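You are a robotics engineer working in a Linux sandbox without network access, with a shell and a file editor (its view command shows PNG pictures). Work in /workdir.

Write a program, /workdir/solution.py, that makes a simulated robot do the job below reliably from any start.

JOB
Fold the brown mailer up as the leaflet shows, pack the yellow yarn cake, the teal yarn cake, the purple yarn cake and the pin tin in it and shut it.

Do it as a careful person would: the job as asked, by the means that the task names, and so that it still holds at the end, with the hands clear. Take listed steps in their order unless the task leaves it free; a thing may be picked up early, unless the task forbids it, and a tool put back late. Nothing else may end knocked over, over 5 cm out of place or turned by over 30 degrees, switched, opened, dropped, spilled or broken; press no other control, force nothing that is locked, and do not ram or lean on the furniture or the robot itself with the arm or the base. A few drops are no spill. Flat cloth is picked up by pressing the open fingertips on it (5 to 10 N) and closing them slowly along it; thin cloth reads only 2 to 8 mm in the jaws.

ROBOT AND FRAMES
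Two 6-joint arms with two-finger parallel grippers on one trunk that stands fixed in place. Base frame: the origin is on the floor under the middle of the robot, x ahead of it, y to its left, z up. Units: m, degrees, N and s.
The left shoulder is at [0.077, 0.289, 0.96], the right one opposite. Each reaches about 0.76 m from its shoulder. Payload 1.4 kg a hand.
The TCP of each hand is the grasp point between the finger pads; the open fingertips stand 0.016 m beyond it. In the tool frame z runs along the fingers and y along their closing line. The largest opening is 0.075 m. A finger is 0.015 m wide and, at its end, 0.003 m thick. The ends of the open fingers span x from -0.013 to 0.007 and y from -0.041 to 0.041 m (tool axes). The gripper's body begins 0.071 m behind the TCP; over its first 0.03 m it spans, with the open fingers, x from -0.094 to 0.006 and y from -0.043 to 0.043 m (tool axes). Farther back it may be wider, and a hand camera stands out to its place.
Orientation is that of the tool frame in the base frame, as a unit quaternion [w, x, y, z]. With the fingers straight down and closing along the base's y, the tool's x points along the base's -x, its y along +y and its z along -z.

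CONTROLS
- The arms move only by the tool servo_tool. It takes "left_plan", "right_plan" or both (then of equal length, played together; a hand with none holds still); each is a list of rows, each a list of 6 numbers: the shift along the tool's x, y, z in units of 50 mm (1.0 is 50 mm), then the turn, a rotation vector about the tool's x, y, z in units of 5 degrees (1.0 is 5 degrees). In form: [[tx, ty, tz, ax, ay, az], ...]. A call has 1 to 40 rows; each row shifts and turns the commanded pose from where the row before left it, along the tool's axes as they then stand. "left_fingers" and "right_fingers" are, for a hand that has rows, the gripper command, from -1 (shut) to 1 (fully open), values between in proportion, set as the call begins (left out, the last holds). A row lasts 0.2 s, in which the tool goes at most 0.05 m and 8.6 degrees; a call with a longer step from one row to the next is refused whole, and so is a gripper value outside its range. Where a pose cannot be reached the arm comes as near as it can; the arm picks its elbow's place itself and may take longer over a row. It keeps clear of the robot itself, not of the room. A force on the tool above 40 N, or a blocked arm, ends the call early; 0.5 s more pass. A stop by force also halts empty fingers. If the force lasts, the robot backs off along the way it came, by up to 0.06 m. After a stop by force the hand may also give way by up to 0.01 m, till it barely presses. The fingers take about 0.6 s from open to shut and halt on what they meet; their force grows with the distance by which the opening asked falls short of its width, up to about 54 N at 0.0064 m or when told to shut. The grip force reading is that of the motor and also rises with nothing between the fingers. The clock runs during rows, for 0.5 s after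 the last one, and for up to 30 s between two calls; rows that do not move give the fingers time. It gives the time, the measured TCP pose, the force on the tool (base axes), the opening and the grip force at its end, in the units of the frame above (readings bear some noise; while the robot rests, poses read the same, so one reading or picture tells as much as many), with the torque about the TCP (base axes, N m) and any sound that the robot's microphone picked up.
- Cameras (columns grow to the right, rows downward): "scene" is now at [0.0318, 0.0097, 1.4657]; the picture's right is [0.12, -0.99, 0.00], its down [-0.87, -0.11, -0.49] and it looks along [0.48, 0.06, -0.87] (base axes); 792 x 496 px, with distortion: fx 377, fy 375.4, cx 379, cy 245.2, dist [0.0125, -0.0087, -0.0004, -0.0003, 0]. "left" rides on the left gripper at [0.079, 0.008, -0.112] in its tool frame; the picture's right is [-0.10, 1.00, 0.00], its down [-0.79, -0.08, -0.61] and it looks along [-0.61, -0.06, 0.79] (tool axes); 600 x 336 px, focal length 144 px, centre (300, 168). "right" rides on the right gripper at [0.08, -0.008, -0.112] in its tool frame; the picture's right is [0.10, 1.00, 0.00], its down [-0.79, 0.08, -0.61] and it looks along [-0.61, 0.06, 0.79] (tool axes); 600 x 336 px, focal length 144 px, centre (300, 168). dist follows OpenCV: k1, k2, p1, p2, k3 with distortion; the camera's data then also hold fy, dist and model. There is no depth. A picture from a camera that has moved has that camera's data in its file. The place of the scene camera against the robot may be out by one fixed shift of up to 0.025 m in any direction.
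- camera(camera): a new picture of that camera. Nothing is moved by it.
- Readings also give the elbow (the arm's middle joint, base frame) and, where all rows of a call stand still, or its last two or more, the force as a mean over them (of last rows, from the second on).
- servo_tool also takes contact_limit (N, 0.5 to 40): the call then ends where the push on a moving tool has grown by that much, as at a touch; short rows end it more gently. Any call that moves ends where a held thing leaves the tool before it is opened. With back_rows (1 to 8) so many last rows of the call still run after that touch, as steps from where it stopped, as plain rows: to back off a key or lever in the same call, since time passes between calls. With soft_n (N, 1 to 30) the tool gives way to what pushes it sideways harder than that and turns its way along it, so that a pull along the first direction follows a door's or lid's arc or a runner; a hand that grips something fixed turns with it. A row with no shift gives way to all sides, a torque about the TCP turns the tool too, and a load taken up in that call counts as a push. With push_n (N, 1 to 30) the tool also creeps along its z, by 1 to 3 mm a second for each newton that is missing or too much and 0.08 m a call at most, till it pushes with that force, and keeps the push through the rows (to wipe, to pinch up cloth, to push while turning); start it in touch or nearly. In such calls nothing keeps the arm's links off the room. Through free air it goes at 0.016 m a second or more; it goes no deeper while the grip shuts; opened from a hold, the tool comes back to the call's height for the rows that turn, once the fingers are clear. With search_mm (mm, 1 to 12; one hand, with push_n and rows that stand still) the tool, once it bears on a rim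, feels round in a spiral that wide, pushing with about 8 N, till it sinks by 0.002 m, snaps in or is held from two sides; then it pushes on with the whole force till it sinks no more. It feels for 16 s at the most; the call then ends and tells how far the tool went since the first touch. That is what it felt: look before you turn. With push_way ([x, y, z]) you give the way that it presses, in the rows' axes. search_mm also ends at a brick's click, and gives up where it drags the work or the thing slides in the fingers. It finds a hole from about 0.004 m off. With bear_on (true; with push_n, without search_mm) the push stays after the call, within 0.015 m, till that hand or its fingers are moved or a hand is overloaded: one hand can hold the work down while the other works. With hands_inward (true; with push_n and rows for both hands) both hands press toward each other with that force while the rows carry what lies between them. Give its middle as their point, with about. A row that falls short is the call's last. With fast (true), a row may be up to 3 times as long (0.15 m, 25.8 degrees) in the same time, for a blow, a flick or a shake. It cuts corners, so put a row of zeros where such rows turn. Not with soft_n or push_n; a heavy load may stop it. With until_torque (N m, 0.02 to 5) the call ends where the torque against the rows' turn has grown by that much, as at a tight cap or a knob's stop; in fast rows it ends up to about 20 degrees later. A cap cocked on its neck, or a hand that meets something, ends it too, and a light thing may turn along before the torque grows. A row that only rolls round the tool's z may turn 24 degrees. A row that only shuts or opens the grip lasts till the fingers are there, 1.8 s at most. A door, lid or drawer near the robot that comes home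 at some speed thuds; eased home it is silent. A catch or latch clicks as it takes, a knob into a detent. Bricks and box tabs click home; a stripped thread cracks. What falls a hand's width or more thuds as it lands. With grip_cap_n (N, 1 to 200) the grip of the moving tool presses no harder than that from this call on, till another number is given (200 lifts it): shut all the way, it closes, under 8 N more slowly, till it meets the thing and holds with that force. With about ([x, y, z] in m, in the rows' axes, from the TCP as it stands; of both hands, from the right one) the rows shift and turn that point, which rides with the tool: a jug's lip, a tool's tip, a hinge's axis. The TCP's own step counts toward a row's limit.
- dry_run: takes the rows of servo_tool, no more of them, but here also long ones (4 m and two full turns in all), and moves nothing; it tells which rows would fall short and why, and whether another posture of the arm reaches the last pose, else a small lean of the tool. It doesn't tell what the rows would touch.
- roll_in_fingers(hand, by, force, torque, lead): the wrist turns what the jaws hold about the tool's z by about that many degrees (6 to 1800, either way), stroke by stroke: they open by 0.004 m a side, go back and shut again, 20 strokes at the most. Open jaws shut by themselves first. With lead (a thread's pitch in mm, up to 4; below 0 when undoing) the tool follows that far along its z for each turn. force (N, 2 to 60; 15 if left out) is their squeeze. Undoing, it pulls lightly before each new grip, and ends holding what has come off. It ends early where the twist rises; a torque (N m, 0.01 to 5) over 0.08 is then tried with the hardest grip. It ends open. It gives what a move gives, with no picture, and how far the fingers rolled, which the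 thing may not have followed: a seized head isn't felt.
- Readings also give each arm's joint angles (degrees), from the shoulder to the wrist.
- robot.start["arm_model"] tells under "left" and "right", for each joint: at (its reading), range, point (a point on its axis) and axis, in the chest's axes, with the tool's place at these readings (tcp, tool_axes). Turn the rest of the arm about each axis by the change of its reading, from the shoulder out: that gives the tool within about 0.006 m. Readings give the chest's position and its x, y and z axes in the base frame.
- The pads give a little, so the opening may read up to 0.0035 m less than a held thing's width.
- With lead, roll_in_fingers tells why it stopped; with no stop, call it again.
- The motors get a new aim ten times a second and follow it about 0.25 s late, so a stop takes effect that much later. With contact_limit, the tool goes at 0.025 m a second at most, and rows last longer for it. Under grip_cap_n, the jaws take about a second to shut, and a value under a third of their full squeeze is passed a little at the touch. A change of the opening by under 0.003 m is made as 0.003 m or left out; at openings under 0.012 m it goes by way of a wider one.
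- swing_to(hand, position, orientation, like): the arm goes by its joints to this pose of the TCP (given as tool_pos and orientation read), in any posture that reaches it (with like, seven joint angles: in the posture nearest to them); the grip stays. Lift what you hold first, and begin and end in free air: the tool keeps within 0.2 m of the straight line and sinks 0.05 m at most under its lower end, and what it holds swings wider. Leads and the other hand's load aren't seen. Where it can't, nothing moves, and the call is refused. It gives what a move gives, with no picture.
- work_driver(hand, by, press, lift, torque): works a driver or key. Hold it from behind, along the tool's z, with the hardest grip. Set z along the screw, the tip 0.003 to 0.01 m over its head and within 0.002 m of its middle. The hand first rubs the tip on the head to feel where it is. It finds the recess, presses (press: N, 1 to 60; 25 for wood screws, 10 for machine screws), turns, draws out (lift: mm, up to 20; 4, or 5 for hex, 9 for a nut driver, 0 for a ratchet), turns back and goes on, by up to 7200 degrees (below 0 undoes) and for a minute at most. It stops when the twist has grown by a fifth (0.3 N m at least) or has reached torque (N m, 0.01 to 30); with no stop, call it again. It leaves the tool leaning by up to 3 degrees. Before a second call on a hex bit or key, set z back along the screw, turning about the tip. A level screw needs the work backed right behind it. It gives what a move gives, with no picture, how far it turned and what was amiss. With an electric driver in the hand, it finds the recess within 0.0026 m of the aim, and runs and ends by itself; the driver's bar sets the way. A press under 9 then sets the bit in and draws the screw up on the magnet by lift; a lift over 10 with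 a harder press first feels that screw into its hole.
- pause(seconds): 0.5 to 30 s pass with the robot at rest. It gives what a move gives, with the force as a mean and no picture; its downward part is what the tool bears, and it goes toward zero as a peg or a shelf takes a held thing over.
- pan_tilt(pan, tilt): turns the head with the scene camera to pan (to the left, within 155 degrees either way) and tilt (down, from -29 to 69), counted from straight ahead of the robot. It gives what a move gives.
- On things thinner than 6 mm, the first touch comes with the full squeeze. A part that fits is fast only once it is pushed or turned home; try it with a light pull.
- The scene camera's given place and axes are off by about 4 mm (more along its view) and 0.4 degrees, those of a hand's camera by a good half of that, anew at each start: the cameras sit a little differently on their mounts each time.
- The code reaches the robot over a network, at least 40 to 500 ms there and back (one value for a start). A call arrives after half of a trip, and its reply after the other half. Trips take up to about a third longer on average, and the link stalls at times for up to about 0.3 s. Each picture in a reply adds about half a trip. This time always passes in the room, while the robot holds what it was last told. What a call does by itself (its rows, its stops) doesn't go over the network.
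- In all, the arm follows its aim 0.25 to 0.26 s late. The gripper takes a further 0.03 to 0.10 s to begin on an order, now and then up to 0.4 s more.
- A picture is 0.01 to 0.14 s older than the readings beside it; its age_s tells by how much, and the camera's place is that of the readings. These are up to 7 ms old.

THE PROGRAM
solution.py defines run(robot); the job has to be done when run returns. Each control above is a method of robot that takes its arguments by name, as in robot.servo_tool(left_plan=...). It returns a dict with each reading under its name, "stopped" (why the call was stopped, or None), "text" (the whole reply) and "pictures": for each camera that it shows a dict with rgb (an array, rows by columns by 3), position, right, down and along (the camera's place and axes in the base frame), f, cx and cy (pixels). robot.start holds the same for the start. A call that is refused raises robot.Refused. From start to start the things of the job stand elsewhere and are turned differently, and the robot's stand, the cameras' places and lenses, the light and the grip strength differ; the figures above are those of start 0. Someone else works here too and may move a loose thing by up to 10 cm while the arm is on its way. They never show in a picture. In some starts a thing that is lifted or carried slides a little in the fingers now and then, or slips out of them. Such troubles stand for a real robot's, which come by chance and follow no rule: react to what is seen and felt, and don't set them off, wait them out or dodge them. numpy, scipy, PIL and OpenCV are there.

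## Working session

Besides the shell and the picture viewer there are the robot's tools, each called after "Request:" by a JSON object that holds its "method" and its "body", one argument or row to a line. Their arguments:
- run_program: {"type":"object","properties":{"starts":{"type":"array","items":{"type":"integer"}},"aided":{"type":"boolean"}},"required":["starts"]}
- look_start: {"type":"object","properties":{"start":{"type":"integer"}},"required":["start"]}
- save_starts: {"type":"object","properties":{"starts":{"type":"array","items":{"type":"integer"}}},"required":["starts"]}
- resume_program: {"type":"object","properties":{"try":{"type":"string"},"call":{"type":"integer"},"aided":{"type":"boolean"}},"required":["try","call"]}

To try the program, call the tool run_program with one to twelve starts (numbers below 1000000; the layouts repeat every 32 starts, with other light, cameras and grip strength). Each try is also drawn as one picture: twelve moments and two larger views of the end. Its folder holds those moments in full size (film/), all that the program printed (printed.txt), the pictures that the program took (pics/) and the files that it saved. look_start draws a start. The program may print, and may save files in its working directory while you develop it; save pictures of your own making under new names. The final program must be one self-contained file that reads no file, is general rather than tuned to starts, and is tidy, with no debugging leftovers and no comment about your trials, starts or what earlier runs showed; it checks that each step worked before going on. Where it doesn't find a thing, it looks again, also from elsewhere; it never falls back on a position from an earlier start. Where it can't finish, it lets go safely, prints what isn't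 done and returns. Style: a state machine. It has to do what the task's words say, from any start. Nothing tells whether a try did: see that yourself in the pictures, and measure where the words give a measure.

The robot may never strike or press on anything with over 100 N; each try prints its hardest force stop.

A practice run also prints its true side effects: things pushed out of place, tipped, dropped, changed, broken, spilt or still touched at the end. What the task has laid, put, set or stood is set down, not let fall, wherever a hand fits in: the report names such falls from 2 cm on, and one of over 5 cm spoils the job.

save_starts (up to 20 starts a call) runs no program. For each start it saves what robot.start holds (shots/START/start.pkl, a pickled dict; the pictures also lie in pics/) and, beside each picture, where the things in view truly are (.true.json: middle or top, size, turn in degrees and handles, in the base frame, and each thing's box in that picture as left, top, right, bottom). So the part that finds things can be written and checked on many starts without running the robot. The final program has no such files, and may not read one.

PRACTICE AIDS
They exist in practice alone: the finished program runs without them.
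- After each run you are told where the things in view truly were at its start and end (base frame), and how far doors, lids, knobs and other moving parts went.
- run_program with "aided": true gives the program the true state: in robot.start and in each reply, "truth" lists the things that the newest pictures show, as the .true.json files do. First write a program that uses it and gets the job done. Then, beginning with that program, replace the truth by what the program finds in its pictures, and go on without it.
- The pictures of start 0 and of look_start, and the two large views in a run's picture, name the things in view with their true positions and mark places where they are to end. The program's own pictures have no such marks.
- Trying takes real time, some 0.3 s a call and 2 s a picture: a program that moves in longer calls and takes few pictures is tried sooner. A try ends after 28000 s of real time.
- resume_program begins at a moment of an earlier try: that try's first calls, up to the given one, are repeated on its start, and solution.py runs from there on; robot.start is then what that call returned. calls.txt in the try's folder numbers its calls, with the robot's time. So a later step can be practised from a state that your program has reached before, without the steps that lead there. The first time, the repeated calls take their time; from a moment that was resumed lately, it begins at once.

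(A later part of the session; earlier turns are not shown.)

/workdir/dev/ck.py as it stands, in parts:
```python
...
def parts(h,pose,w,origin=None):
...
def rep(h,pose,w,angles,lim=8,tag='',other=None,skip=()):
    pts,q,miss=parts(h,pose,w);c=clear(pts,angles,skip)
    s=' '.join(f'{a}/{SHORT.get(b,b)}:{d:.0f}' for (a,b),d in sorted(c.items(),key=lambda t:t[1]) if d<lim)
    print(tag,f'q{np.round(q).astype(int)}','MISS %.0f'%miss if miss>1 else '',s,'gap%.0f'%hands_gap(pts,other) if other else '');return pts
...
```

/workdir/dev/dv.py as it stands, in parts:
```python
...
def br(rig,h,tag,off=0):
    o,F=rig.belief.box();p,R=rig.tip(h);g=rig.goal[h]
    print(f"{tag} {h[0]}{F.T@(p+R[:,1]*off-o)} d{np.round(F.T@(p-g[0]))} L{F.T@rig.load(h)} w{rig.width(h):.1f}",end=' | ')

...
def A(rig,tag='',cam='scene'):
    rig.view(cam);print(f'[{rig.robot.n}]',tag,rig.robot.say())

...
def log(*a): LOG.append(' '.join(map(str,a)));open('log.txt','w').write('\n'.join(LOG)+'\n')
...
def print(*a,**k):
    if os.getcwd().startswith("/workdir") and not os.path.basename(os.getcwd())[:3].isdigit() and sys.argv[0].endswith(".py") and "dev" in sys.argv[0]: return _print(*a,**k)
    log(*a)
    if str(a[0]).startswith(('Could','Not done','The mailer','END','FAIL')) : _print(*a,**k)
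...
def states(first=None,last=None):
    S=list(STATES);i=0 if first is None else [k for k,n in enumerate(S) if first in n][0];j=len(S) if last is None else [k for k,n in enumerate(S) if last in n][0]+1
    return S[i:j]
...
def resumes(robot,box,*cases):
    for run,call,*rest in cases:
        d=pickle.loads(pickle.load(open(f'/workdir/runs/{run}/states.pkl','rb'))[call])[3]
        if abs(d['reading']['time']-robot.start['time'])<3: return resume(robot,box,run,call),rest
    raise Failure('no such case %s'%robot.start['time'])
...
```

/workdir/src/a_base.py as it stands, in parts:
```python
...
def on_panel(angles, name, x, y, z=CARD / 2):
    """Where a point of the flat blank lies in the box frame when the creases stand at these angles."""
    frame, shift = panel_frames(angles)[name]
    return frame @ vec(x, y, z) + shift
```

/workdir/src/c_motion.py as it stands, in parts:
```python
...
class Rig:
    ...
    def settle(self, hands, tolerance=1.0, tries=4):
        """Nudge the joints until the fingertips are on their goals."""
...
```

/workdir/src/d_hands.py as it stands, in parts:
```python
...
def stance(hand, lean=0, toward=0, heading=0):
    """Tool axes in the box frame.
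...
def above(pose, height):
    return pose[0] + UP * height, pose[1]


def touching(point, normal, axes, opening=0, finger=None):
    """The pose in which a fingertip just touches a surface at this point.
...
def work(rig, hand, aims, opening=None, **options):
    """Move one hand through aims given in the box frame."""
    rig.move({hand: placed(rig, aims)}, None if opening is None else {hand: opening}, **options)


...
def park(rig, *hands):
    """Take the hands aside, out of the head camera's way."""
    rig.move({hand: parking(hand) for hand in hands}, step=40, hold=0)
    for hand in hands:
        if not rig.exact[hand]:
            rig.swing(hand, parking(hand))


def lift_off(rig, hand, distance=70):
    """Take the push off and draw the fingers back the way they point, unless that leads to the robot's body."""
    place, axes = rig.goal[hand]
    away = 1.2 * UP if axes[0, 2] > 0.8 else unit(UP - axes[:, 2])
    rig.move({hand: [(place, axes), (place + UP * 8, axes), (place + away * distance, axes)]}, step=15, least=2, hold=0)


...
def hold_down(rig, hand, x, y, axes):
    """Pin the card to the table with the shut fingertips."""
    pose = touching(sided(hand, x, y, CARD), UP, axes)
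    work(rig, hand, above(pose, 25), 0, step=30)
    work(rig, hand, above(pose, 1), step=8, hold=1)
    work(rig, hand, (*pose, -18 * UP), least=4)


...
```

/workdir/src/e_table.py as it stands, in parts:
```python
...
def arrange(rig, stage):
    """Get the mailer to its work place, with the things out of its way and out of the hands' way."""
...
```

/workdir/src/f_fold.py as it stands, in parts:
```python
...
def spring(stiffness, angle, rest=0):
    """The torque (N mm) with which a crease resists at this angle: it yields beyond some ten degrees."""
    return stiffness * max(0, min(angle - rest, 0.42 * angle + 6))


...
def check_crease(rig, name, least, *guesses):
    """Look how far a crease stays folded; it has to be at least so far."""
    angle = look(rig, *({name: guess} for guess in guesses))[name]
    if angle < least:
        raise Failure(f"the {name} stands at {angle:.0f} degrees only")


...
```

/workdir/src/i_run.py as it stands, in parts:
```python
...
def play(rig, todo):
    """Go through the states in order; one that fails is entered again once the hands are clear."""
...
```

```bash
cd /workdir && cat src/a_base.py src/g_pack.py src/h_lid.py; cat dev/t11.py; cat dev/ck.py
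```

```text
"""Fold the brown mailer as its leaflet shows, pack three yarn cakes and the pin tin, shut it.

Lengths are in millimetres and angles in degrees unless a name says otherwise.  The box frame
has its origin on the table under the middle of the mailer's floor, x towards the lid, y to the left.
"""
import itertools
import re

import cv2
import numpy as np
from scipy.spatial.transform import Rotation

HANDS = ("left", "right")
SIDE = {"left": 1, "right": -1}
OTHER = {"left": "right", "right": "left"}
RAD = np.pi / 180
UP = np.array([0.0, 0.0, 1.0])
DOWN = np.diag([-1.0, 1.0, -1.0])


class Failure(Exception):
    """A step did not work and could not be made good."""


# ---------------------------------------------------------------- geometry

def vec(*values):
    return np.array(values, float)


def unit(v):
    return np.asarray(v, float) / np.linalg.norm(v)


def turn(rotvec):
    """Rotation matrix of a rotation vector in degrees."""
    return cv2.Rodrigues(np.asarray(rotvec, float) * RAD)[0]


def rotvec(matrix):
    return Rotation.from_matrix(matrix).as_rotvec() / RAD


def rx(angle):
    return turn((angle, 0, 0))


def ry(angle):
    return turn((0, angle, 0))


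def rz(angle):
    return turn((0, 0, angle))


def wrap(angle):
    return (angle + 180) % 360 - 180


def blend(a, b, share):
    """The pose that lies this share of the way from pose a to pose b."""
    return a[0] + (b[0] - a[0]) * share, a[1] @ turn(rotvec(a[1].T @ b[1]) * share)


# ---------------------------------------------------------------- arm kinematics

JOINT_POINTS = vec((60, 300, 960), (80, 300, 960), (80, 300, 1224), (325, 300, 1284),
                   (399, 300, 1323.5), (434.3, 300, 1284), (565.3, 300, 1240))
JOINT_ZERO = vec(0, 0, 90, 0, 90, 0)
JOINT_LOW = vec(-145, -85, 30, -84, 8, -114)
JOINT_HIGH = vec(170, 115, 172, 84, 172, 114)
JOINT_AXES = {s: vec((0, 0, -s), (0, 1, 0), (0, 1, 0), (0, 1, 0), (0, 0, s), (-s, 0, 0)) for s in (1, -1)}
LINK_WAYS = np.array([unit(JOINT_POINTS[j + 1] - JOINT_POINTS[j]) for j in (1, 2, 3)])
EXACT_ARM = np.zeros(15)
TIP = vec(0, 0, 16)  # the end of the shut fingers in the tool frame


def chain(hand, joints, errors=EXACT_ARM):
    """Tool place, tool axes, joint places and joint axes.

    errors holds the joints' offsets (6), the mount's shift and turn (6) and the links' stretch (3).
    """
    points = JOINT_POINTS.copy()
    points[2:5] += np.cumsum(LINK_WAYS * errors[12:15, None], axis=0)
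    points[5:] += points[4] - JOINT_POINTS[4]
    points[:, 1] *= SIDE[hand]
    axes = JOINT_AXES[SIDE[hand]]
    angles = joints + errors[:6] - JOINT_ZERO
    frame = turn(errors[9:12])
    shift = points[0] - frame @ points[0] + errors[6:9]
    places, ways = np.empty((6, 3)), np.empty((6, 3))
    for j in range(6):
        places[j], ways[j] = frame @ points[j] + shift, frame @ axes[j]
        frame = frame @ turn(axes[j] * angles[j])
        shift = places[j] - frame @ points[j]
    return frame @ points[6] + shift, frame @ vec((0, 0, 1), (0, 1, 0), (-1, 0, 0)), places, ways


def jacobian(point, places, ways):
    """Shift (mm) and turn (degrees) of a point on the tool for a degree of each joint."""
    return np.vstack([np.cross(ways, point - places).T * RAD, ways.T])


def solve_arm(hand, pose, seed=None, errors=EXACT_ARM):
    """Joint angles for a pose of the fingertips, and by how much they miss it (the place counts most)."""
    place, axes = pose
    if seed is None:
        bearing = np.arctan2(SIDE[hand] * place[1] - 300, place[0] - 60) / RAD
        seed = vec(-bearing, 45, 90, 45, 90, 0)
    joints, weight = seed.copy(), vec(1, 1, 1, 0.7, 0.7, 0.7)
    for _ in range(40):
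        at, frame, places, ways = chain(hand, joints, errors)
        at = at + frame @ TIP
        miss = np.r_[place - at, rotvec(axes @ frame.T)] * weight
        slope = jacobian(at, places, ways) * weight[:, None]
        pull = slope.T @ miss
        slope[:, ((joints <= JOINT_LOW) & (pull < 0)) | ((joints >= JOINT_HIGH) & (pull > 0))] = 0
        step = np.linalg.solve(slope.T @ slope + (0.002 + 0.02 * np.linalg.norm(miss)) * np.eye(6), slope.T @ miss)
        if np.abs(step).max() < 0.003:
            break
        joints = np.clip(joints + step * min(1, 12 / np.abs(step).max()), JOINT_LOW, JOINT_HIGH)
    return joints, np.linalg.norm(miss)


# ---------------------------------------------------------------- the mailer

CARD = 3.0


def build_panels():
    """Each panel of the flat blank: its parent, its crease (point and axis) and its outline."""
    def whole(half):
        return half + [(x, -y) for x, y in half[::-1]]

    table = {
        "floor": (None, (0, 0), (0, 1), whole([(-54, 98.2), (54, 98.2)])),
        "front": ("floor", (-54, 0), (0, 1),
                  whole([(-97.5, 2), (-100, 7.5), (-106.5, 10.5), (-106.5, 95), (-54, 95)])),
        "back": ("floor", (54, 0), (0, -1), whole([(54, 95), (107, 95)])),
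        "lid": ("back", (107, 0), (0, -1), whole([(107, 87.2), (211.5, 87.2)])),
        "tuck": ("lid", (211.5, 0), (0, -1), whole([(211.5, 82), (238, 82), (248, 79.3), (255.3, 72), (258, 62)])),
    }
    ear = [(57, 95), (57, 140), (61, 144), (90, 144), (102.5, 122), (105, 95)]
    tabbed = [(51.5, 158.1), (48.5, 208.5), (38, 208.5), (37, 212), (19, 212), (18, 208.5)]
    wing = [(109, 87.2), (111, 97), (120, 109), (135, 122), (155, 131), (191, 131), (205, 87.2)]
    for hand, s in SIDE.items():
        for name, parent, crease, outline in (
                ("outer", "floor", 98.2, [(-54, 98.2), (-54, 151.3), (54, 151.3), (54, 98.2)]),
                ("rim", hand + " outer", 151.3, [(-51.5, 151.3), (-51.5, 158.1), (51.5, 158.1), (51.5, 151.3)]),
                ("inner", hand + " rim", 158.1, tabbed + [(-x, y) for x, y in tabbed[::-1]]),
                ("front ear", "front", 95, [(-x, y) for x, y in ear]),
                ("back ear", "back", 95, ear),
                ("wing", "lid", 87.2, wing)):
            table[f"{hand} {name}"] = (parent, (0, s * crease), (s, 0), [(x, s * y) for x, y in outline])
    return {name: (parent, vec(*point, CARD / 2), vec(*axis, 0), vec(*outline))
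            for name, (parent, point, axis, outline) in table.items()}


PANELS = build_panels()
CREASES = [name for name in PANELS if name != "floor"]


def panel_frames(angles):
    """For each panel, the turn and shift that take it from the flat blank to its folded place."""
    frames = {"floor": (np.eye(3), np.zeros(3))}
    for name in CREASES:
        parent, point, axis, _ = PANELS[name]
        frame, shift = frames[parent]
        fold = frame @ turn(axis * angles.get(name, 0))
        frames[name] = fold, shift + frame @ point - fold @ point
    return frames


def on_panel(angles, name, x, y, z=CARD / 2):
    """Where a point of the flat blank lies in the box frame when the creases stand at these angles."""
    frame, shift = panel_frames(angles)[name]
    return frame @ vec(x, y, z) + shift


# ---------------------------------------------------------------- packing

SLOTS = [(20, 57), (-3, 19), (20, -19), (-3, -57)]  # a zigzag that leaves room for the wings and the tuck flap


def pack(rig):
    """Put the thing that stands farthest to the left, or lies astray in the tray, into the tray's next free place."""
    site, slot = rig.site, SLOTS[len(rig.site.packed)]
    locate(rig, *set(THINGS) - set(site.packed))
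    name = max(site.things, key=lambda name: (in_tray(rig, site.things[name]), site.things[name][1]))
    if not best_grip(rig, nearer_hand(site.things[name]), name, site.things[name]):
        put_aside(rig, name, lambda points: apart(points, rig.belief["box"], ROOMS[LOCKED]))
    hand, astray = nearer_hand(site.things[name]), in_tray(rig, site.things[name])
    grip = take(rig, hand, name)
    goal, short = (tray_grip(rig, hand, name, (slot[0], slot[1] - gap)) for gap in (0, 5 * bool(site.packed)))
    entry = placed(rig, around(sided(hand, -25, 205, 0), name, stance(hand, LEAN, 90, 90)))[0][:2]
    way = [above(grip, 40)] if astray else low_way(rig, entry) + [(entry[0] + UP * 72, goal[1])]
    haul(rig, way + [above(short, 64)], step=20)
    rig.settle([hand], 1.5, 2)
    haul(rig, above(short, 3), step=8, hold=0)
    set_down(rig, goal, 7)
    rig.move({hand: (rig.goal[hand][0] + sided(hand, -30, 40, 40), goal[1])}, step=20, hold=0)
    park(rig, hand)
    del site.things[name]
    look(rig)
    foot = find_thing(rig.seen, rig.belief, site, name, rig.belief["box"], (130, 160))
    if foot is not None and np.linalg.norm(np.ravel(seen_from(rig.belief["box"], [foot])) - slot) > 12:
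        site.things[name] = foot
        raise Failure(f"the {name} did not come to stand in its place")
    site.packed.append(name)


# ---------------------------------------------------------------- the lid

TRAY = {"front": 90, "back": 90, **{f"{hand} {name}": 90 for hand in HANDS
                                    for name in ("front ear", "back ear", "outer", "rim", "inner")}}
WING_PATH = (-20, 0, 30, 60, 90, 120, 157, 120, 95, 62)
STRADDLE = 36  # the opening in which the fingers keep the tuck flap folded under the lid


def tuck_aim(hand, lid, tuck, tilt, opening, finger, rest, radius=33, lean=38):
    """The aim at which the front (-1) or rear (1) fingertip holds the tuck flap, pushing towards the lid's hinge."""
    corner = on_panel({**TRAY, "lid": lid, "tuck": tuck}, "tuck", 211.5 + radius, 0, 0)
    axes = ry(-tilt) @ stance(hand, lean, 90, 90)
    place = corner + 6.5 * axes[:, 0] * np.sign(axes[2, 0]) - ry(-tilt)[:, 0] * finger * opening / 2
    push = spring(STIFF["tuck"], tuck, rest) / (radius * np.sin(max(tuck, 40) * RAD)) * unit(vec(54, 0, 54.6) - corner)
    return place + sided(hand, 0, 10, 0), axes, push + ry(-lid) @ vec(-spring(STIFF["lid"], lid) / 100, 0, 0)


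def tuck_pinch(hand, lid, tuck):
    return tuck_aim(hand, lid, tuck, min(lid + tuck, 72), CARD, 1, 0, 24, 46)[:2]


def pinch_tuck(rig, hand):
    angles = rig.belief.angles()
    grip = tuck_pinch(hand, angles["back"] + angles["lid"] - 90, angles["tuck"])
    pinch(rig, hand, above(grip, 50), grip, 40, 200)


def fold_wing(rig, hand):
    """Fold a wing of the upright lid forward while the other hand holds the lid by its tuck flap."""
    holder = OTHER[hand]
    pinch_tuck(rig, holder)
    work(rig, holder, (*tuck_pinch(holder, 0, 0), -6 * UP), least=3)
    first, last = vec(56, 88, 0), vec(53, 55, -35)
    aims = [bend(TRAY, hand + " wing", angle, 170, SIDE[hand] * 119,
                 stance(hand, *first + (last - first) * np.clip(angle / 90, 0, 1)), rest=0 if i < 7 else 80)
            for i, angle in enumerate(WING_PATH)]
    push_flap(rig, hand, [(4, 40, 0)], aims, 9, closely=True)
    park(rig, hand)
    let_go(rig, holder)
    check_crease(rig, hand + " wing", 86, 91, 60, 20)


def crease_tuck(rig, hand):
    """Turn the pinched flap as far as the wrist goes and lean the lid back under it; then set the lid upright again."""
    def folding(lid, tuck):
        pull = spring(STIFF["tuck"], tuck) + spring(STIFF["lid"], -lid)
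        return *tuck_pinch(hand, lid, tuck), ry(-lid) @ vec(pull / 104, 0, -2)

    hold_side(rig, OTHER[hand])
    pinch_tuck(rig, hand)
    work(rig, hand, [folding(*stage) for stage in ((0, 30), (0, 55), (-8, 78), (-24, 96), (-40, 112))], step=10, hold=25)
    work(rig, hand, [tuck_pinch(hand, *stage) for stage in ((-20, 80), (0, 62), (12, 58), (24, 48))], step=10, hold=8)
    work(rig, hand, tuck_pinch(hand, 4, 60), step=10)
    place, axes = rig.goal[hand]
    rig.move({hand: (place, axes)}, {hand: 30}, hold=3)
    rig.move({hand: [(place - axes[:, 2] * 50, axes), (place - axes[:, 2] * 50 + UP * 45, axes)]}, step=15)
    park(rig, hand)
    let_go(rig, OTHER[hand])
    tuck = look_from_side(rig, *({"lid": 0, "tuck": tuck} for tuck in (62, 35, 5)))["tuck"]
    if tuck < 50:
        raise Failure(f"the tuck flap stands at {tuck:.0f} degrees only")


def lid_aim(hand, lid, tilt, opening, force):
    """The aim at which the rear fingertip presses the lid down."""
    corner = on_panel({**TRAY, "lid": lid}, "lid", 178, SIDE[hand] * 10, 0)
    axes = ry(-tilt) @ stance(hand, 38, 90, 90)
    return corner + 6.5 * axes[:, 0] * np.sign(axes[2, 0]) - ry(-tilt)[:, 0] * opening / 2, axes, -force * UP


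def lid_angle(rig):
    """Look how far the lid is down."""
    guesses = ({"lid": lid, "tuck": tuck} for lid, tuck in ((90, 90), (68, 103), (45, 68), (22, 68), (2, 64)))
    return look_from_side(rig, *guesses)["lid"]


def press_lid(rig, hand, opening):
    """Press on the lid, harder if it sticks, until it is down; hold it there to set its crease."""
    for force in (8, 14, 20):
        work(rig, hand, lid_aim(hand, 91, -6, opening, force), least=3)
        rig.reading = rig.robot.pause(seconds=7)
        if rig.miss(hand)[2] > -2:
            break
    work(rig, hand, lid_aim(hand, 90, -6, opening, 0), least=3)
    lift_off(rig, hand)
    park(rig, hand)


def lower_lid(rig, hand, start):
    """Bring the straddled lid down step by step, pressing harder while its wings rub on the walls."""
    push = 1.5
    for lid in (*np.linspace(start, 73, 7)[1:], 73, 73, 73):
        work(rig, hand, (*tuck_aim(hand, lid, 118, lid - 28, STRADDLE, -1, 62)[:2], -push * UP), step=8, least=2, hold=0)
        lag = -rig.miss(hand)[2]
        push = np.clip(push + (lag - 2) / 3, 1.5, 9)
        if lid == 73 and lag < 5:
            break
    if lag > 10:
        raise Failure("the lid does not go down")


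def tuck_in(rig, hand):
    """Roll the tuck flap under between the fingers, lower it behind the front wall and let it spring against it."""
    rest = lid_angle(rig)
    if rest > 55 and rig.shape["tuck"] > 84:
        return
    if rest > 32:
        raise Failure("the lid hangs too low for the fingers to roll its tuck flap under")
    upright = rest < 12
    if upright:
        arrange(rig, LOCKED)
        hold_side(rig, OTHER[hand])
    first = tuck_aim(hand, rest, 50, rest - 10, 46, -1, 62)
    work(rig, hand, above(first, 60), 46, step=30)
    work(rig, hand, first, step=8)
    rig.settle([hand], 1, 3)
    for lid, tuck, tilt in ((6, 65, -12), (7, 80, -14), (7, 97, -17), (8, 114, -20)):
        work(rig, hand, tuck_aim(hand, rest + lid, tuck, rest + tilt, 46, -1, 62), step=6)
    last = tuck_aim(hand, rest + 9, 116, rest - 20, STRADDLE, -1, 62)
    work(rig, hand, last, STRADDLE, hold=3)
    work(rig, hand, (*last[:2], -UP), least=3)
    if upright:
        let_go(rig, OTHER[hand])
    lower_lid(rig, hand, rest + 10)
    for lid, tilt, opening in ((79, 36, STRADDLE), (82, 20, 37), (84, 0, 39), (88, -6, 54)):
        work(rig, hand, lid_aim(hand, lid, tilt, opening, 6), opening, step=8)
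    press_lid(rig, hand, 54)
    if lid_angle(rig) < 55 or rig.shape["tuck"] < 84:
        raise Failure("the tuck flap did not go in behind the front wall")


def shut_lid(rig, hand):
    """Press the lid again if it still stands proud of the walls."""
    if rig.shape["lid"] < 85:
        touch = lid_aim(hand, rig.shape["lid"], -6, 0, 0)
        work(rig, hand, above(touch, 40), 0, step=30)
        work(rig, hand, touch, step=8)
        press_lid(rig, hand, 0)
        if lid_angle(rig) < 85:
            raise Failure(f"the lid stands at {rig.shape['lid']:.0f} degrees only")
exec(open('/workdir/dev/ck.py').read())
ORIGIN=vec(390,-20,720)
def lever(angle,radius,alpha,opening,y=-60,lean=0):
    axes=ry(-alpha)@stance('right',lean,90,90)
    p=on_panel({'front':angle},'front',-54-radius,y,0)
    return p+ry(-alpha)[:,0]*opening/2,axes
for (x,y,l) in ((-10,70,35),(0,70,42),(10,60,42)):
  L=parts('left',touching(vec(x,y,3),UP,stance('left',l,90,90)),0)[0]
  print(x,y,l);rep('left',touching(vec(x,y,3),UP,stance('left',l,90,90)),0,{'back':72,'left inner':20},10)
  for op in (40,60):
    for angle,radius,alpha in ((0,52.5,6),(20,52.5,6),(45,48,6),(70,38,6),(100,38,0)):
        rep('right',lever(angle,radius,alpha,op),op,{'front':angle,'back':72,'right inner':20},8,f'op{op} {angle}',L)
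# clearance checker (dev only)
exec(open('/workdir/dev/dv.py').read())
def _t(z): return np.interp(z,[-76,-36,0],[27,10,3])
def _xs(z): return np.interp(z,[-69,-51,0],[-94,-50,-7])
def finger_pts(w):
    P=[]
    for z in np.r_[0:-70:-4]:
        xs=np.linspace(6,_xs(z),max(3,int((6-_xs(z))/6)))
        for s in(1,-1):
            for x in xs:
                P+= [(x,s*w/2,z),(x,s*(w/2+_t(z)),z)]
    return np.array(P)
def box_pts(lo,hi,st=10):
    g=[np.linspace(a,b,max(2,int((b-a)/st)+1)) for a,b in zip(lo,hi)]
    P=np.stack(np.meshgrid(*g),-1).reshape(-1,3)
    return P[((P==np.array(lo))|(P==np.array(hi))).any(1)]
BODY=box_pts((-94,-47,-111),(7,47,-71))
_a=np.linspace(0,2*np.pi,16,endpoint=False)
BODY=np.r_[BODY,[(-44+34*np.cos(a),34*np.sin(a),z) for a in _a for z in (-120,-135,-150,-165)]]
def cam_pts(h):
    s=SIDE[h];return np.r_[box_pts((74,s*8-14,-153),(102,s*8+14,-125),7),[(x,0,-139-(88-x)*.15) for x in range(0,80,6)]]
_sph=np.array([unit(v) for v in np.random.RandomState(0).randn(60,3)])
FIELD={}
for n,(p,c,a,o) in PANELS.items():
    m=np.ones((900,900),np.uint8);cv2.fillPoly(m,[np.round((o+450)*8).astype(np.int32)],0,shift=3)
    FIELD[n]=cv2.distanceTransform(m,cv2.DIST_L2,5)
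ORIGIN=vec(388,-22,720)
def parts(h,pose,w,origin=None):
    origin=ORIGIN if origin is None else origin
    p,R=pose;q,miss=solve_arm(h,(p+origin,R))
    pl=chain(h,q)[2]-origin
    f=finger_pts(w)
    out={'tip':f[f[:,2]>-13]@R.T+p,'fing':f[f[:,2]<=-13]@R.T+p,'body':BODY@R.T+p,'cam':cam_pts(h)@R.T+p,
         'wrist':np.concatenate([pl[j]+r*_sph for j,r in((3,42),(4,42),(5,34))]),
         'arm':np.concatenate([pl[2]+(pl[3]-pl[2])*k+35*_sph for k in(0,.2,.4,.6,.8)])}
    return out,q,miss
def clear(pts,angles,skip=()):
    res={}
    fr=panel_frames(angles)
    for part,P in pts.items():
        if part!='tip': res[part,'table']=P[:,2].min()-(0 if part!='fing' else -8)
        for n,(Q,o) in fr.items():
            if n in skip or (part,n) in skip: continue
            L=(P-o)@Q;ij=np.clip(np.round(L[:,:2]+450).astype(int),0,899)
            d=np.hypot(FIELD[n][ij[:,1],ij[:,0]],np.maximum(np.abs(L[:,2]-1.5)-1.5,0))
            res[part,n]=d.min()
        if part in('wrist','body','cam'):
            B=P+ORIGIN;dx=B[:,0]-155;dz=B[:,2]-880;res[part,'plate']=(np.hypot(np.maximum(dx,0),np.maximum(dz,0))+np.minimum(np.maximum(dx,dz),0)).min()-(15 if part=='cam' else 0)-12
    return res
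def hands_gap(a,b):
    from scipy.spatial import cKDTree
    return cKDTree(np.concatenate(list(a.values()))).query(np.concatenate(list(b.values())))[0].min()
def margin(q): return np.minimum(q-JOINT_LOW,JOINT_HIGH-q)
def rep(h,pose,w,angles,lim=8,tag='',other=None,skip=()):
    pts,q,miss=parts(h,pose,w);c=clear(pts,angles,skip)
    s=' '.join(f'{a}/{SHORT.get(b,b)}:{d:.0f}' for (a,b),d in sorted(c.items(),key=lambda t:t[1]) if d<lim)
    print(tag,f'q{np.round(q).astype(int)}','MISS %.0f'%miss if miss>1 else '',s,'gap%.0f'%hands_gap(pts,other) if other else '');return pts
def draw(angles,hands,views=((0,0),(90,0),(0,90)),S=1.3,size=400):
    ims=[]
    for az,el in views:
        V=rx(-90+el)@rz(90-az) ; im=np.full((size,size,3),255,np.uint8)
        def pr(P):
            L=(np.asarray(P)-(20,0,70))@V.T;return np.stack([size/2+S*L[...,0],size/2-S*L[...,1]],-1)
        for n,(Q,o) in panel_frames(angles).items():
            Wp=np.c_[PANELS[n][3],np.full(len(PANELS[n][3]),1.5)]@Q.T+o
            cv2.polylines(im,[np.round(pr(Wp)).astype(np.int32)],True,(30,90,160),1,cv2.LINE_AA)
        for pts,col in zip(hands,((200,0,0),(0,140,0))):
            for k,P in pts.items():
                for u in pr(P): cv2.circle(im,tuple(np.round(u).astype(int)),0,col if k not in('wrist','arm') else (170,170,170),-1)
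        ims.append(im)
    return np.hstack(ims)
def score(h,pose,w,angles,other=None,skip=(),cap=25):
    pts,q,miss=parts(h,pose,w);c=clear(pts,angles,skip)
    v=[d+(5 if a in('tip','fing') else 0) for (a,b),d in c.items()]+[margin(q).min()*1.5-miss*3]
    if other: v.append(hands_gap(pts,other)-4)
    return np.minimum(v,cap)
def search(f,lo,hi,n=150,rounds=5,seed=0,x0=None):
    rs=np.random.RandomState(seed);lo,hi=np.array(lo,float),np.array(hi,float)
    def val(x):
        v=np.concatenate(f(*x));return v.min()-0.02*np.maximum(12-v,0).sum()
    X=lo+(hi-lo)*rs.rand(n,len(lo))
    if x0 is not None: X[0]=x0
    V=np.array([val(x) for x in X])
    for r in range(rounds):
        top=X[np.argsort(-V)[:5]];Y=np.clip(np.repeat(top,n//15,0)+rs.randn(5*(n//15),len(lo))*(hi-lo)*0.1*0.65**r,lo,hi)
        X=np.r_[X,Y];V=np.r_[V,[val(x) for x in Y]]
    for i in np.argsort(-V)[:4]: print(np.round(X[i]),round(V[i],1))
    return X[V.argmax()]
```

```bash
cd /workdir && cat > dev/t11.py <<'E'
exec(open('/workdir/dev/ck.py').read())
ORIGIN=vec(390,-20,720)
def lever(angle,radius,alpha,opening,y=-60,lean=0):
    axes=ry(-alpha)@stance('right',lean,90,90)
    p=on_panel({'front':angle},'front',-54-radius,y,0)
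    return p+ry(-alpha)[:,0]*opening/2+6.5*axes[:,0]*np.sign(axes[2,0])*bool(lean),axes
for (x,y,l,lean,yy) in ((10,60,42,15,-60),(10,50,42,25,-60),(10,60,42,10,-65)):
  L=parts('left',touching(vec(x,y,3),UP,stance('left',l,90,90)),0)[0]
  print(x,y,l,lean);rep('left',touching(vec(x,y,3),UP,stance('left',l,90,90)),0,{'back':72,'left inner':20,'front':140},10)
  for op in (40,):
    for angle,radius,alpha in ((0,52.5,8),(20,52.5,8),(45,50,8),(70,46,8),(100,42,8),(120,42,8),(140,42,8)):
        rep('right',lever(angle,radius,alpha,op,yy,lean),op,{'front':angle,'back':72,'right inner':20},8,f'op{op} {angle}',L)
E
python3 dev/t11.py; ls runs | tail -20; grep -n ">>" runs/112_start111/log.txt | head -20
```

```text
10 60 42 15
 q[ 27  42 114   3  53 -56]  tip/floor:0 
op40 0 q[ 46  29 131   4  85 -45]  tip/front:1 gap30
op40 20 q[ 45  26 130   8  85 -45]  tip/front:1 gap23
op40 45 q[ 44  24 126  13  85 -47]  tip/front:0 gap24
op40 70 q[ 41  25 122  17  84 -49]  tip/front:0 gap28
op40 100 q[ 39  28 117  19  83 -51]  tip/front:0 fing/front:7 gap26
op40 120 q[ 37  31 114  19  83 -53]  tip/front:0 gap22
op40 140 q[ 36  34 112  19  83 -54]  tip/front:0 gap20
10 50 42 25
 q[ 28  42 113   3  54 -54]  tip/floor:0 
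op40 0 q[ 41  26 138  -7  76 -48]  tip/front:1 gap33
op40 20 q[ 41  23 137  -2  76 -48]  tip/front:1 gap32
op40 45 q[ 39  21 134   3  76 -50]  tip/front:0 gap37
op40 70 q[ 37  22 129   8  75 -52]  tip/front:0 gap41
op40 100 q[ 34  25 124  10  74 -54]  tip/front:0 fing/front:6 gap39
op40 120 q[ 33  27 121  11  73 -56]  tip/front:0 gap35
op40 140 q[ 32  30 119  10  73 -57]  tip/front:0 gap29
10 60 42 10
 q[ 27  42 114   3  53 -56]  tip/floor:0 
op40 0 q[ 47  31 127   9  89 -44]  tip/front:1 gap28
op40 20 q[ 47  28 126  13  89 -44]  tip/front:1 gap22
op40 45 q[ 45  26 123  18  89 -46]  tip/front:0 gap18
op40 70 q[ 43  27 119  21  88 -48]  tip/front:0 gap21
op40 100 q[ 40  30 114  23  87 -50]  tip/front:0 fing/front:7 gap19
op40 120 q[ 39  33 111  24  87 -52]  tip/front:0 gap17
op40 140 q[ 38  35 109  23  87 -53]  tip/front:0 gap16
103_start70
104_start65
105_start65
106_start65
107_start65
108_start65
109_start65
110_start66
111_start100
111_start111
112_start100
112_start109
112_start111
112_start96
113_start111
114_start111
115_start111
116_start111
117_start111
118_start111
1:[0] t0 >> find the blank
2:[5] t6 >> gauge the arms
16:[86] t176 >> gauge the arms at the work place
20:[116] t233 >> lift the front edge
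25:[129] t265 >> lift the front edge
30:[142] t297 >> lift the front edge
34:[154] t328 >> lift the front edge higher
38:[166] t358 >> lift the lid's edge
42:[180] t390 >> lift the right edge
46:[194] t421 >> lift the left edge
50:[208] t452 >> raise the back wall
53:[225] t516 >> raise the front wall
56:[235] t546 >> crease the front wall
59:[249] t593 >> fold the right ears in
65:[289] t701 >> fold the left ears in
69:[315] t776 >> raise the left wall
73:[337] t831 >> raise the right wall
77:[358] t884 >> roll the right wall over
84:[401] t993 >> roll the left wall over
89:[432] t1072 >> pack the first thing
```

```bash
cd /workdir && cat > dev/t11.py <<'E'
exec(open('/workdir/dev/ck.py').read())
ORIGIN=vec(390,-20,720)
def lever(angle,radius,alpha,opening,y=-60,lean=0):
    axes=ry(-alpha)@stance('right',lean,90,90)
    p=on_panel({'front':angle},'front',-54-radius,y,0)
    return p+ry(-alpha)[:,0]*opening/2+6.5*axes[:,0]*np.sign(axes[2,0])*bool(lean),axes
for (x,y,l,lean,yy) in ((10,25,42,35,-35),(10,25,45,40,-32),(10,30,45,30,-40)):
  L=parts('left',touching(vec(x,y,3),UP,stance('left',l,90,90)),0)[0]
  print(x,y,l,lean);rep('left',touching(vec(x,y,3),UP,stance('left',l,90,90)),0,{'back':72,'left inner':20,'front':140},10)
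  for op in (36,):
    for angle,radius,alpha in ((0,52.5,8),(20,52.5,8),(45,50,8),(70,46,8),(100,42,8),(120,42,8),(140,42,8)):
        rep('right',lever(angle,radius,alpha,op,yy,lean),op,{'front':angle,'back':72,'right inner':20},8,f'op{op} {angle}',L)
E
python3 dev/t11.py; sed -n 14,60p runs/112_start111/log.txt
```

```text
10 25 42 35
 q[ 31  44 110   2  55 -51]  tip/floor:0 
op36 0 q[ 40  28 142 -19  69 -47]  tip/front:1 gap21
op36 20 q[ 40  24 141 -14  68 -47]  tip/front:1 gap21
op36 45 q[ 38  21 138  -7  68 -49]  tip/front:0 gap18
op36 70 q[ 36  22 133  -3  67 -51]  tip/front:0 fing/front:7 gap19
op36 100 q[ 33  25 128   0  65 -53]  tip/front:0 fing/front:5 gap17
op36 120 q[ 32  28 125   1  65 -54]  tip/front:0 gap15
op36 140 q[ 31  31 123   1  64 -55]  tip/front:0 gap8
10 25 45 40
 q[ 30  44 111  -2  52 -51]  tip/floor:0 fing/front:8 
op36 0 q[ 38  29 144 -25  64 -47]  tip/front:1 gap24
op36 20 q[ 38  24 144 -20  64 -48]  tip/front:1 gap29
op36 45 q[ 36  21 140 -13  63 -49]  tip/front:0 gap27
op36 70 q[ 34  22 136  -8  62 -51]  tip/front:0 fing/front:6 gap28
op36 100 q[ 32  25 131  -5  61 -53]  tip/front:0 fing/front:4 gap26
op36 120 q[ 30  28 128  -4  60 -55]  tip/front:0 fing/front:8 gap24
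op36 140 q[ 29  31 125  -4  59 -56]  tip/front:0 gap17
10 30 45 30
 q[ 29  43 112  -2  52 -51]  tip/floor:0 fing/front:8 cam/Li:8 
op36 0 q[ 42  27 139 -13  73 -46]  tip/front:1 gap21
op36 20 q[ 41  23 138  -8  73 -47]  tip/front:1 gap21
op36 45 q[ 40  21 135  -2  72 -48]  tip/front:0 gap21
op36 70 q[ 37  22 130   2  71 -50]  tip/front:0 gap24
op36 100 q[ 35  25 125   5  70 -53]  tip/front:0 fing/front:5 gap21
op36 120 q[ 34  28 123   6  70 -54]  tip/front:0 gap19
op36 140 q[ 33  31 120   6  69 -55]  tip/front:0 gap10
  [77] slide [410.9 -36.1  13.1] [390. -20.   0.]
  [86] box[395. -24.   2.] e[-3.   2.2  0.3]
[86] t176 >> gauge the arms at the work place
  [87] box[395. -24.   2.] e[-3.   2.2  0.3]
  [114] box[395. -24.   2.] e[-3.1  2.   0.3]
  [115] box[395. -24.   2.] e[-3.1  2.   0.3]
[116] t233 >> lift the front edge
   pry held False [0.0]
  [128] box[391. -23.   2.] e[-2.6  1.5  0. ]
Could not lift the front edge: the front stands at 0 degrees only
  [129] box[391. -23.   2.] e[-2.5  1.6  0. ] Rfe:0/3
[129] t265 >> lift the front edge
   pry held False [0.0]
  [141] box[392. -22.   2.] e[-2.9  1.6 -0. ]
Could not lift the front edge: the front stands at 2 degrees only
  [142] box[392. -22.   2.] e[-2.9  1.6 -0. ]
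[142] t297 >> lift the front edge
   pry held True [46.9]
  [153] box[391. -22.   2.] e[-2.5  1.7 -0.1] front:?/19
  [154] box[391. -22.   2.] e[-2.6  1.7 -0.1]
[154] t328 >> lift the front edge higher
   pry held True [45.8]
  [165] box[392. -23.   2.] e[-2.8  2.2  0.2] front:?/29
  [166] box[392. -23.   2.] e[-2.9  2.2  0.2]
[166] t358 >> lift the lid's edge
   pry held True [40.9]
  [179] box[393. -24.   2.] e[-2.9  2.5 -0.1] Rw:?/15
  [180] box[393. -24.   2.] e[-2.9  2.4 -0.1]
[180] t390 >> lift the right edge
   pry held True [46.9]
  [193] box[393. -22.   2.] e[-2.7  1.5 -0.2] Ri:20/19
  [194] box[393. -22.   2.] e[-2.7  1.5 -0.2]
[194] t421 >> lift the left edge
   pry held True [46.9]
  [207] box[394. -24.   2.] e[-3.5  1.9 -0.1] Li:21/19
  [208] box[394. -24.   2.] e[-3.5  1.9 -0.1]
[208] t452 >> raise the back wall
  [224] box[394. -24.   2.] e[-4.1  2.  -0. ] Rw:17/18 back:?/77 lid:?/3
  [225] box[394. -24.   2.] e[-4.  2. -0.]
[225] t516 >> raise the front wall
  [234] box[392. -24.   2.] e[-3.   1.5  0.1] front:?/56 back:?/72 tuck:?/-3
  [235] box[392. -24.   2.] e[-3.   1.5  0.1]
[235] t546 >> crease the front wall
  [248] box[396. -24.   4.] e[-3.5  1.5  0.2] Lfe:-8/-6 Rfe:-8/-5 front:?/76
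  [249] box[396. -24.   4.] e[-3.5  1.5  0.2]
[249] t593 >> fold the right ears in
  [255] box[396. -25.   5.] e[-3.6  1.4 -0.3] front:87/85 back:74/73
```

```bash
cd /workdir && cat > solution.py <<'E'
exec(open('/workdir/dev/dv.py').read())
def fold_front(rig):
    hand, opening = "right", 36

    def lever(angle, radius, thrust=0.0, extra=0.0, rest=0):
        axes = ry(-8) @ stance(hand, np.interp(angle, (30, 100), (35, 45)), 90, 90)
        corner = on_panel({"front": angle}, "front", -54 - radius, np.interp(angle, (30, 100), (-35, -42)), 0)
        force = ry(angle) @ vec(thrust, 0, spring(STIFF["front"], angle, rest) / radius + extra)
        return corner + 6.5 * axes[:, 0] * np.sign(axes[2, 0]) + ry(-8)[:, 0] * opening / 2, axes, force

    work(rig, hand, above(lever(0, 62), 40), opening, step=30)
    hold_down(rig, "left", 10, 25, stance("left", 45, 90, 90))
    work(rig, hand, above(lever(0, 62), 4), step=8)
    rig.settle([hand], 1.5, 2)
    work(rig, hand, lever(0, 62, 0, -3), least=3)
    br(rig,hand,'down',0);A(rig)
    work(rig, hand, lever(0, 52.5, 5.5, -3), least=4)
    br(rig,hand,'edge',0);A(rig)
    for a,r,t in ((0,52.5,4.5),(10,52.5,4.5),(20,52.5,4),(30,52,3),(45,49,1.5),(60,46,0.5),(80,43,0),(100,42,0),(120,42,0),(140,42,0)):
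        work(rig, hand, lever(a,r,t), step=4,least=2,hold=1)
        br(rig,hand,f'a{a}',0);A(rig)
    work(rig, hand, lever(STOP, 42, 0, 10), least=3, hold=50)
    br(rig,hand,'stop',0);A(rig)
    work(rig, hand, [lever(120,42,rest=55), lever(100,44)[:2], lever(72,48)[:2], lever(60,62)[:2]], step=12)
    lift_off(rig, hand)
    lift_off(rig, "left")
    park(rig, *HANDS)
    check_crease(rig, "front", 62, 80, 55, 20, 0)

@dev
def run(robot,box):
    rig,r=resumes(robot,box,('112_start111',116),('112_start100',119),('103_start65',106))
    play(rig,states("lid's edge","raise the back"))
    arrange(rig,RAISED)
    log('[%d] READY'%rig.robot.n)
    fold_front(rig)
E
```

```text
(no output)
```

Request:
{"method": "resume_program", "body": {
  "try": "112_start111",
  "call": 116,
  "aided": true
}}

```text
start 111: the program ran to its end; ended at 525 s after 123 calls; force stops 0; side effects: none; picture: runs/119_start111/film.png
truly, at the start (base frame, m): brown mailer middle [0.414, -0.038, 0.721], turned -77.0 degrees; yellow yarn cake middle [0.305, -0.268, 0.734], turned 55.0 degrees; brown mailer inside top [0.418, -0.037, 0.723], turned -77.0 degrees; teal yarn cake middle [0.646, -0.208, 0.734], turned 55.0 degrees; purple yarn cake middle [0.406, 0.213, 0.734], turned -110.0 degrees; pin tin middle [0.367, 0.306, 0.73], turned 99.0 degrees; brown mailer right front ear middle [0.364, -0.172, 0.721], turned to -0.0 degrees (shut 90.0, open 0.0); brown mailer right wall top middle [0.45, -0.189, 0.721], turned to 0.0 degrees (shut 90.0, open 0.0); brown mailer right inner wall middle [0.456, -0.217, 0.721], turned to 0.0 degrees (shut 90.0, open 0.0); brown mailer right outer wall middle [0.443, -0.16, 0.721], turned to -0.0 degrees (shut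 90.0, open 0.0); brown mailer right back ear middle [0.518, -0.135, 0.721], turned to 0.0 degrees (shut 90.0, open 0.0); brown mailer front wall middle [0.336, -0.057, 0.721], turned to 0.0 degrees (shut 90.0, open 0.0); brown mailer left inner wall middle [0.372, 0.141, 0.721], turned to 0.0 degrees (shut 90.0, open 0.0); brown mailer left wall top middle [0.379, 0.113, 0.721], turned to 0.0 degrees (shut 90.0, open 0.0); brown mailer left front ear middle [0.31, 0.059, 0.721], turned to -0.0 degrees (shut 90.0, open 0.0); brown mailer back wall middle [0.493, -0.02, 0.721], turned to -0.0 degrees (shut 90.0, open 0.0)
truly, at the end (base frame, m): brown mailer middle [0.395, -0.035, 0.721], turned -87.0 degrees; yellow yarn cake middle [0.528, -0.362, 0.734], turned 39.0 degrees; brown mailer inside top [0.399, -0.035, 0.723], turned -87.0 degrees; teal yarn cake middle [0.597, -0.367, 0.734], turned 55.0 degrees; purple yarn cake middle [0.42, 0.348, 0.734], turned -79.0 degrees; pin tin middle [0.341, 0.348, 0.73], turned 160.0 degrees; brown mailer right inner wall middle [0.403, -0.216, 0.734], turned to 28.6 degrees (shut 90.0, open 0.0); brown mailer right wall top middle [0.402, -0.19, 0.722], turned to -0.1 degrees (shut 90.0, open 0.0); brown mailer right front ear middle [0.321, -0.157, 0.722], turned to 0.0 degrees (shut 90.0, open 0.0); brown mailer left inner wall middle [0.387, 0.145, 0.734], turned to 29.7 degrees (shut 90.0, open 0.0); brown mailer right lid wing middle [0.479, -0.137, 0.825], turned to 16.5 degrees (shut 90.0, open 0.0); brown mailer right outer wall middle [0.401, -0.16, 0.722], turned to 0.0 degrees (shut 90.0, open 0.0); brown mailer left wall top middle [0.388, 0.12, 0.722], turned to 0.1 degrees (shut 90.0, open 0.0); brown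 mailer right back ear middle [0.462, -0.151, 0.746], turned to -0.9 degrees (shut 90.0, open 0.0); brown mailer left front ear middle [0.31, 0.08, 0.722], turned to 0.0 degrees (shut 90.0, open 0.0); brown mailer left lid wing middle [0.474, 0.075, 0.824], turned to 0.1 degrees (shut 90.0, open 0.0)
truly, parts that move: brown mailer right front ear turns from 90 (shut) to 0 (open) degrees: -0 at the start, -0 to -0 on the way, 0 at the end; brown mailer right wall top turns from 90 (shut) to 0 (open) degrees: 0 at the start, -0.5 to 0.9 on the way, -0.1 at the end; brown mailer right inner wall turns from 90 (shut) to 0 (open) degrees: 0 at the start, 0 to 57.2 on the way, 28.6 at the end; brown mailer right outer wall turns from 90 (shut) to 0 (open) degrees: -0 at the start, -0.1 to -0 on the way, 0 at the end; brown mailer right back ear turns from 90 (shut) to 0 (open) degrees: 0 at the start, -6.4 to 0.1 on the way, -0.9 at the end; brown mailer front wall turns from 90 (shut) to 0 (open) degrees: 0 at the start, 0 to 1.1 on the way, 1 at the end; brown mailer left inner wall turns from 90 (shut) to 0 (open) degrees: 0 at the start, -0.1 to 58.5 on the way, 29.7 at the end; brown mailer left wall top turns from 90 (shut) to 0 (open) degrees: 0 at the start, -0.6 to 1.2 on the way, 0.1 at the end
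Could not lift the right edge: the right inner stands at 10 degrees only
Could not lift the left edge: the left inner stands at 9 degrees only
The mailer is folded, packed and shut.
FAILURE the front stands at 0 degrees only
END call 239
```

```bash
cd /workdir && cat runs/119_start111/log.txt | cut -c1-200
```

```text
  [117] box[395. -24.   2.] e[-3.1  2.   0.3]
[117] t233 >> lift the lid's edge
   pry held True [39.5]
  [130] box[395. -24.   2.] e[-3.1  1.5  0.3] Rw:?/13
  [131] box[395. -24.   2.] e[-2.8  1.5  0.3]
[131] t267 >> lift the right edge
   pry held False [0.0]
  [144] box[395. -27.   3.] e[-2.8  2.1 -0.6] Ri:12/10 Rfe:0/3
Could not lift the right edge: the right inner stands at 10 degrees only
  [145] box[395. -27.   3.] e[-2.8  2.1 -0.6] Lfe:0/3
[145] t298 >> lift the right edge
   pry held True [46.5]
  [158] box[395. -29.   3.] e[-2.7  2.4 -0.6] Rr:-0/5 Ri:29/23
  [159] box[395. -29.   3.] e[-2.7  2.3 -0.6] Ri:29/26
[159] t330 >> lift the left edge
   pry held False [0.0]
  [171] box[395. -33.   3.] e[-2.7  1.8 -0.4] Li:12/9
Could not lift the left edge: the left inner stands at 9 degrees only
  [172] box[395. -33.   3.] e[-2.8  1.7 -0.3]
[172] t360 >> lift the left edge
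   pry held True [44.1]
  [183] box[395. -36.   3.] e[-2.9  1.8 -0.5] Lr:0/3 Li:30/21
  [184] box[395. -36.   3.] e[-2.8  1.8 -0.5]
[184] t390 >> raise the back wall
  [200] box[394. -37.   2.] e[-3.7  2.3 -0.2] Rw:16/17 back:?/77 lid:?/3 tuck:?/-3
The mailer is folded, packed and shut.
  [201] box[394. -37.   2.] e[-3.8  2.3 -0.2]
[201] READY
down r[-103.6  -33.7    5.2] d[-5. -4. -1.] L[ 1.6  2.3 -7.8] w36.0
[209]  box[393. -36.   2.] back:78
edge r[-85.7 -37.4   5.5] d[ 4. -8. -1.] L[ 6.6  3.2 -8.6] w36.4
[211]  box[395. -35.   3.] 
a0 r[-84.8 -36.3   6.4] d[ 4. -7.  0.] L[ 5.   3.1 -4.5] w36.4
[213]  box[395. -35.   3.] 
a10 r[-62.8 -19.7  31.8] d[26. 10. 16.] L[ 3.7  2.  -5.3] w36.0
[215]  box[395. -35.   3.] front:1
a20 r[-65.4 -22.6  37.8] d[21.  7. 14.] L[ 3.   1.6 -4.8] w36.0
[217]  box[395. -35.   3.] 
a30 r[-61.2 -24.5  44.6] d[21.  5. 12.] L[ 2.   1.6 -3.8] w36.0
[219]  box[395. -35.   3.] 
a45 r[-56.8 -31.3  50.3] d[16. -0.  9.] L[ 1.4  1.9 -3.4] w36.0
[221]  box[395. -35.   3.] 
a60 r[-43.6 -32.4  56.3] d[17.  1.  9.] L[ 1.6  2.4 -3.8] w36.0
[223]  box[395. -35.   3.] 
a80 r[-21.6 -34.   62.8] d[24.  1. 12.] L[ 1.8  2.4 -3.4] w36.0
[225]  box[395. -35.   3.] Rw:16
a100 r[ -6.6 -39.2  60.5] d[24. -2. 10.] L[ 1.2  1.5 -1.8] w36.0
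[227]  box[395. -35.   3.] 
a120 r[  4.8 -42.5  49.5] d[22. -5.  4.] L[ 0.8  0.9 -1.6] w36.0
[229]  box[395. -35.   3.] 
a140 r[  5.5 -46.2  33.4] d[11. -9. -3.] L[ 0.9  0.9 -1.8] w36.0
[231]  box[395. -35.   3.] 
stop r[ 43.9 -68.4  33.2] d[ 50. -31.  -4.] L[ 0.9  1.9 -3. ] w36.0
[234]  box[395. -35.   3.] back:74 Ri:29
  [239] box[395. -35.   3.] e[-3.5  1.9 -0.5] Li:30/24 back:?/72
FAILURE the front stands at 0 degrees only
END call 239
```

```bash
cd /workdir && for f in runs/*/log.txt; do n=$(grep -c "pry held" $f); if [ $n -gt 0 ]; then echo -n "$(basename $(dirname $f)): "; awk '/>> /{s=$0; sub(/.*>> lift /,"",s); gsub(/the | edge/,"",s)} /pry held/{printf "%s:%s ", s, ($3=="True"?"T":"F")} /Could not lift.*(force|blocked|reach)/{printf "[%s!] ", s}' $f; echo; fi; done; grep -l "Could not lift" runs/*/printed.txt | wc -l
```

```text
112_start100: front:F front:F front:T front higher:F lid's:T right:T left:T 
112_start109: front:F front:F front:T [front higher!] front higher:T lid's:T right:T left:T 
112_start111: front:F front:F front:T front higher:T lid's:T right:T left:T 
112_start96: [front!] [front!] front:T front higher:T lid's:T right:T left:T 
119_start111: lid's:T right:F right:T left:F left:T 
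10
```

```bash
cd /workdir && grep -H "Could not lift" runs/*/printed.txt | sed 's/runs\///; s/\/printed.txt:Could not lift//' | cut -c1-120; echo; for f in runs/*/log.txt; do if grep -q ">> lift the left edge" $f; then echo -n "$(basename $(dirname $f)) "; fi; done
```

```text
092_start12 the front edge: the front stands at 13 degrees only
103_start65 the front edge: the front stands at -3 degrees only
103_start65 the front edge: the front stands at 9 degrees only
103_start65 the right edge: the right inner stands at 6 degrees only
103_start66 the front edge: the front stands at -1 degrees only
103_start66 the front edge: the front stands at 14 degrees only
103_start66 the front edge: stopped in row 4 (left hand): the force on the tool passed its limit at 40 N (the readings a
103_start66 the front edge: stopped in row 9 (right hand): the force on the tool passed its limit at 40 N (the readings 
103_start70 the front edge: the front stands at 6 degrees only
103_start70 the front edge: the front stands at 22 degrees only
111_start111 the front edge: the front stands at 15 degrees only
111_start111 the front edge: stopped in row 2 (right hand): the force on the tool passed its limit at 40 N (the readings
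111_start111 the front edge: the mailer is not to be seen
111_start111 the front edge: the mailer is not to be seen
112_start100 the front edge: the front stands at -1 degrees only
112_start100 the front edge: the front stands at 2 degrees only
112_start100 the lid's edge: the right hand did not get hold of the card
112_start100 the lid's edge: the right hand did not get hold of the card
112_start109 the front edge: the front stands at -1 degrees only
112_start109 the front edge: the front stands at 5 degrees only
112_start109 the front edge higher: stopped in row 10 (right hand): the force on the tool passed its limit at 40 N (the 
112_start111 the front edge: the front stands at 0 degrees only
112_start111 the front edge: the front stands at 2 degrees only
112_start96 the front edge: the right hand cannot reach [344. -58. 809.]
112_start96 the front edge: the right hand cannot reach [342. -58. 809.]
119_start111 the right edge: the right inner stands at 10 degrees only
119_start111 the left edge: the left inner stands at 9 degrees only

092_start12 103_start65 103_start70 110_start66 112_start100 112_start109 112_start111 112_start96 119_start111 
```

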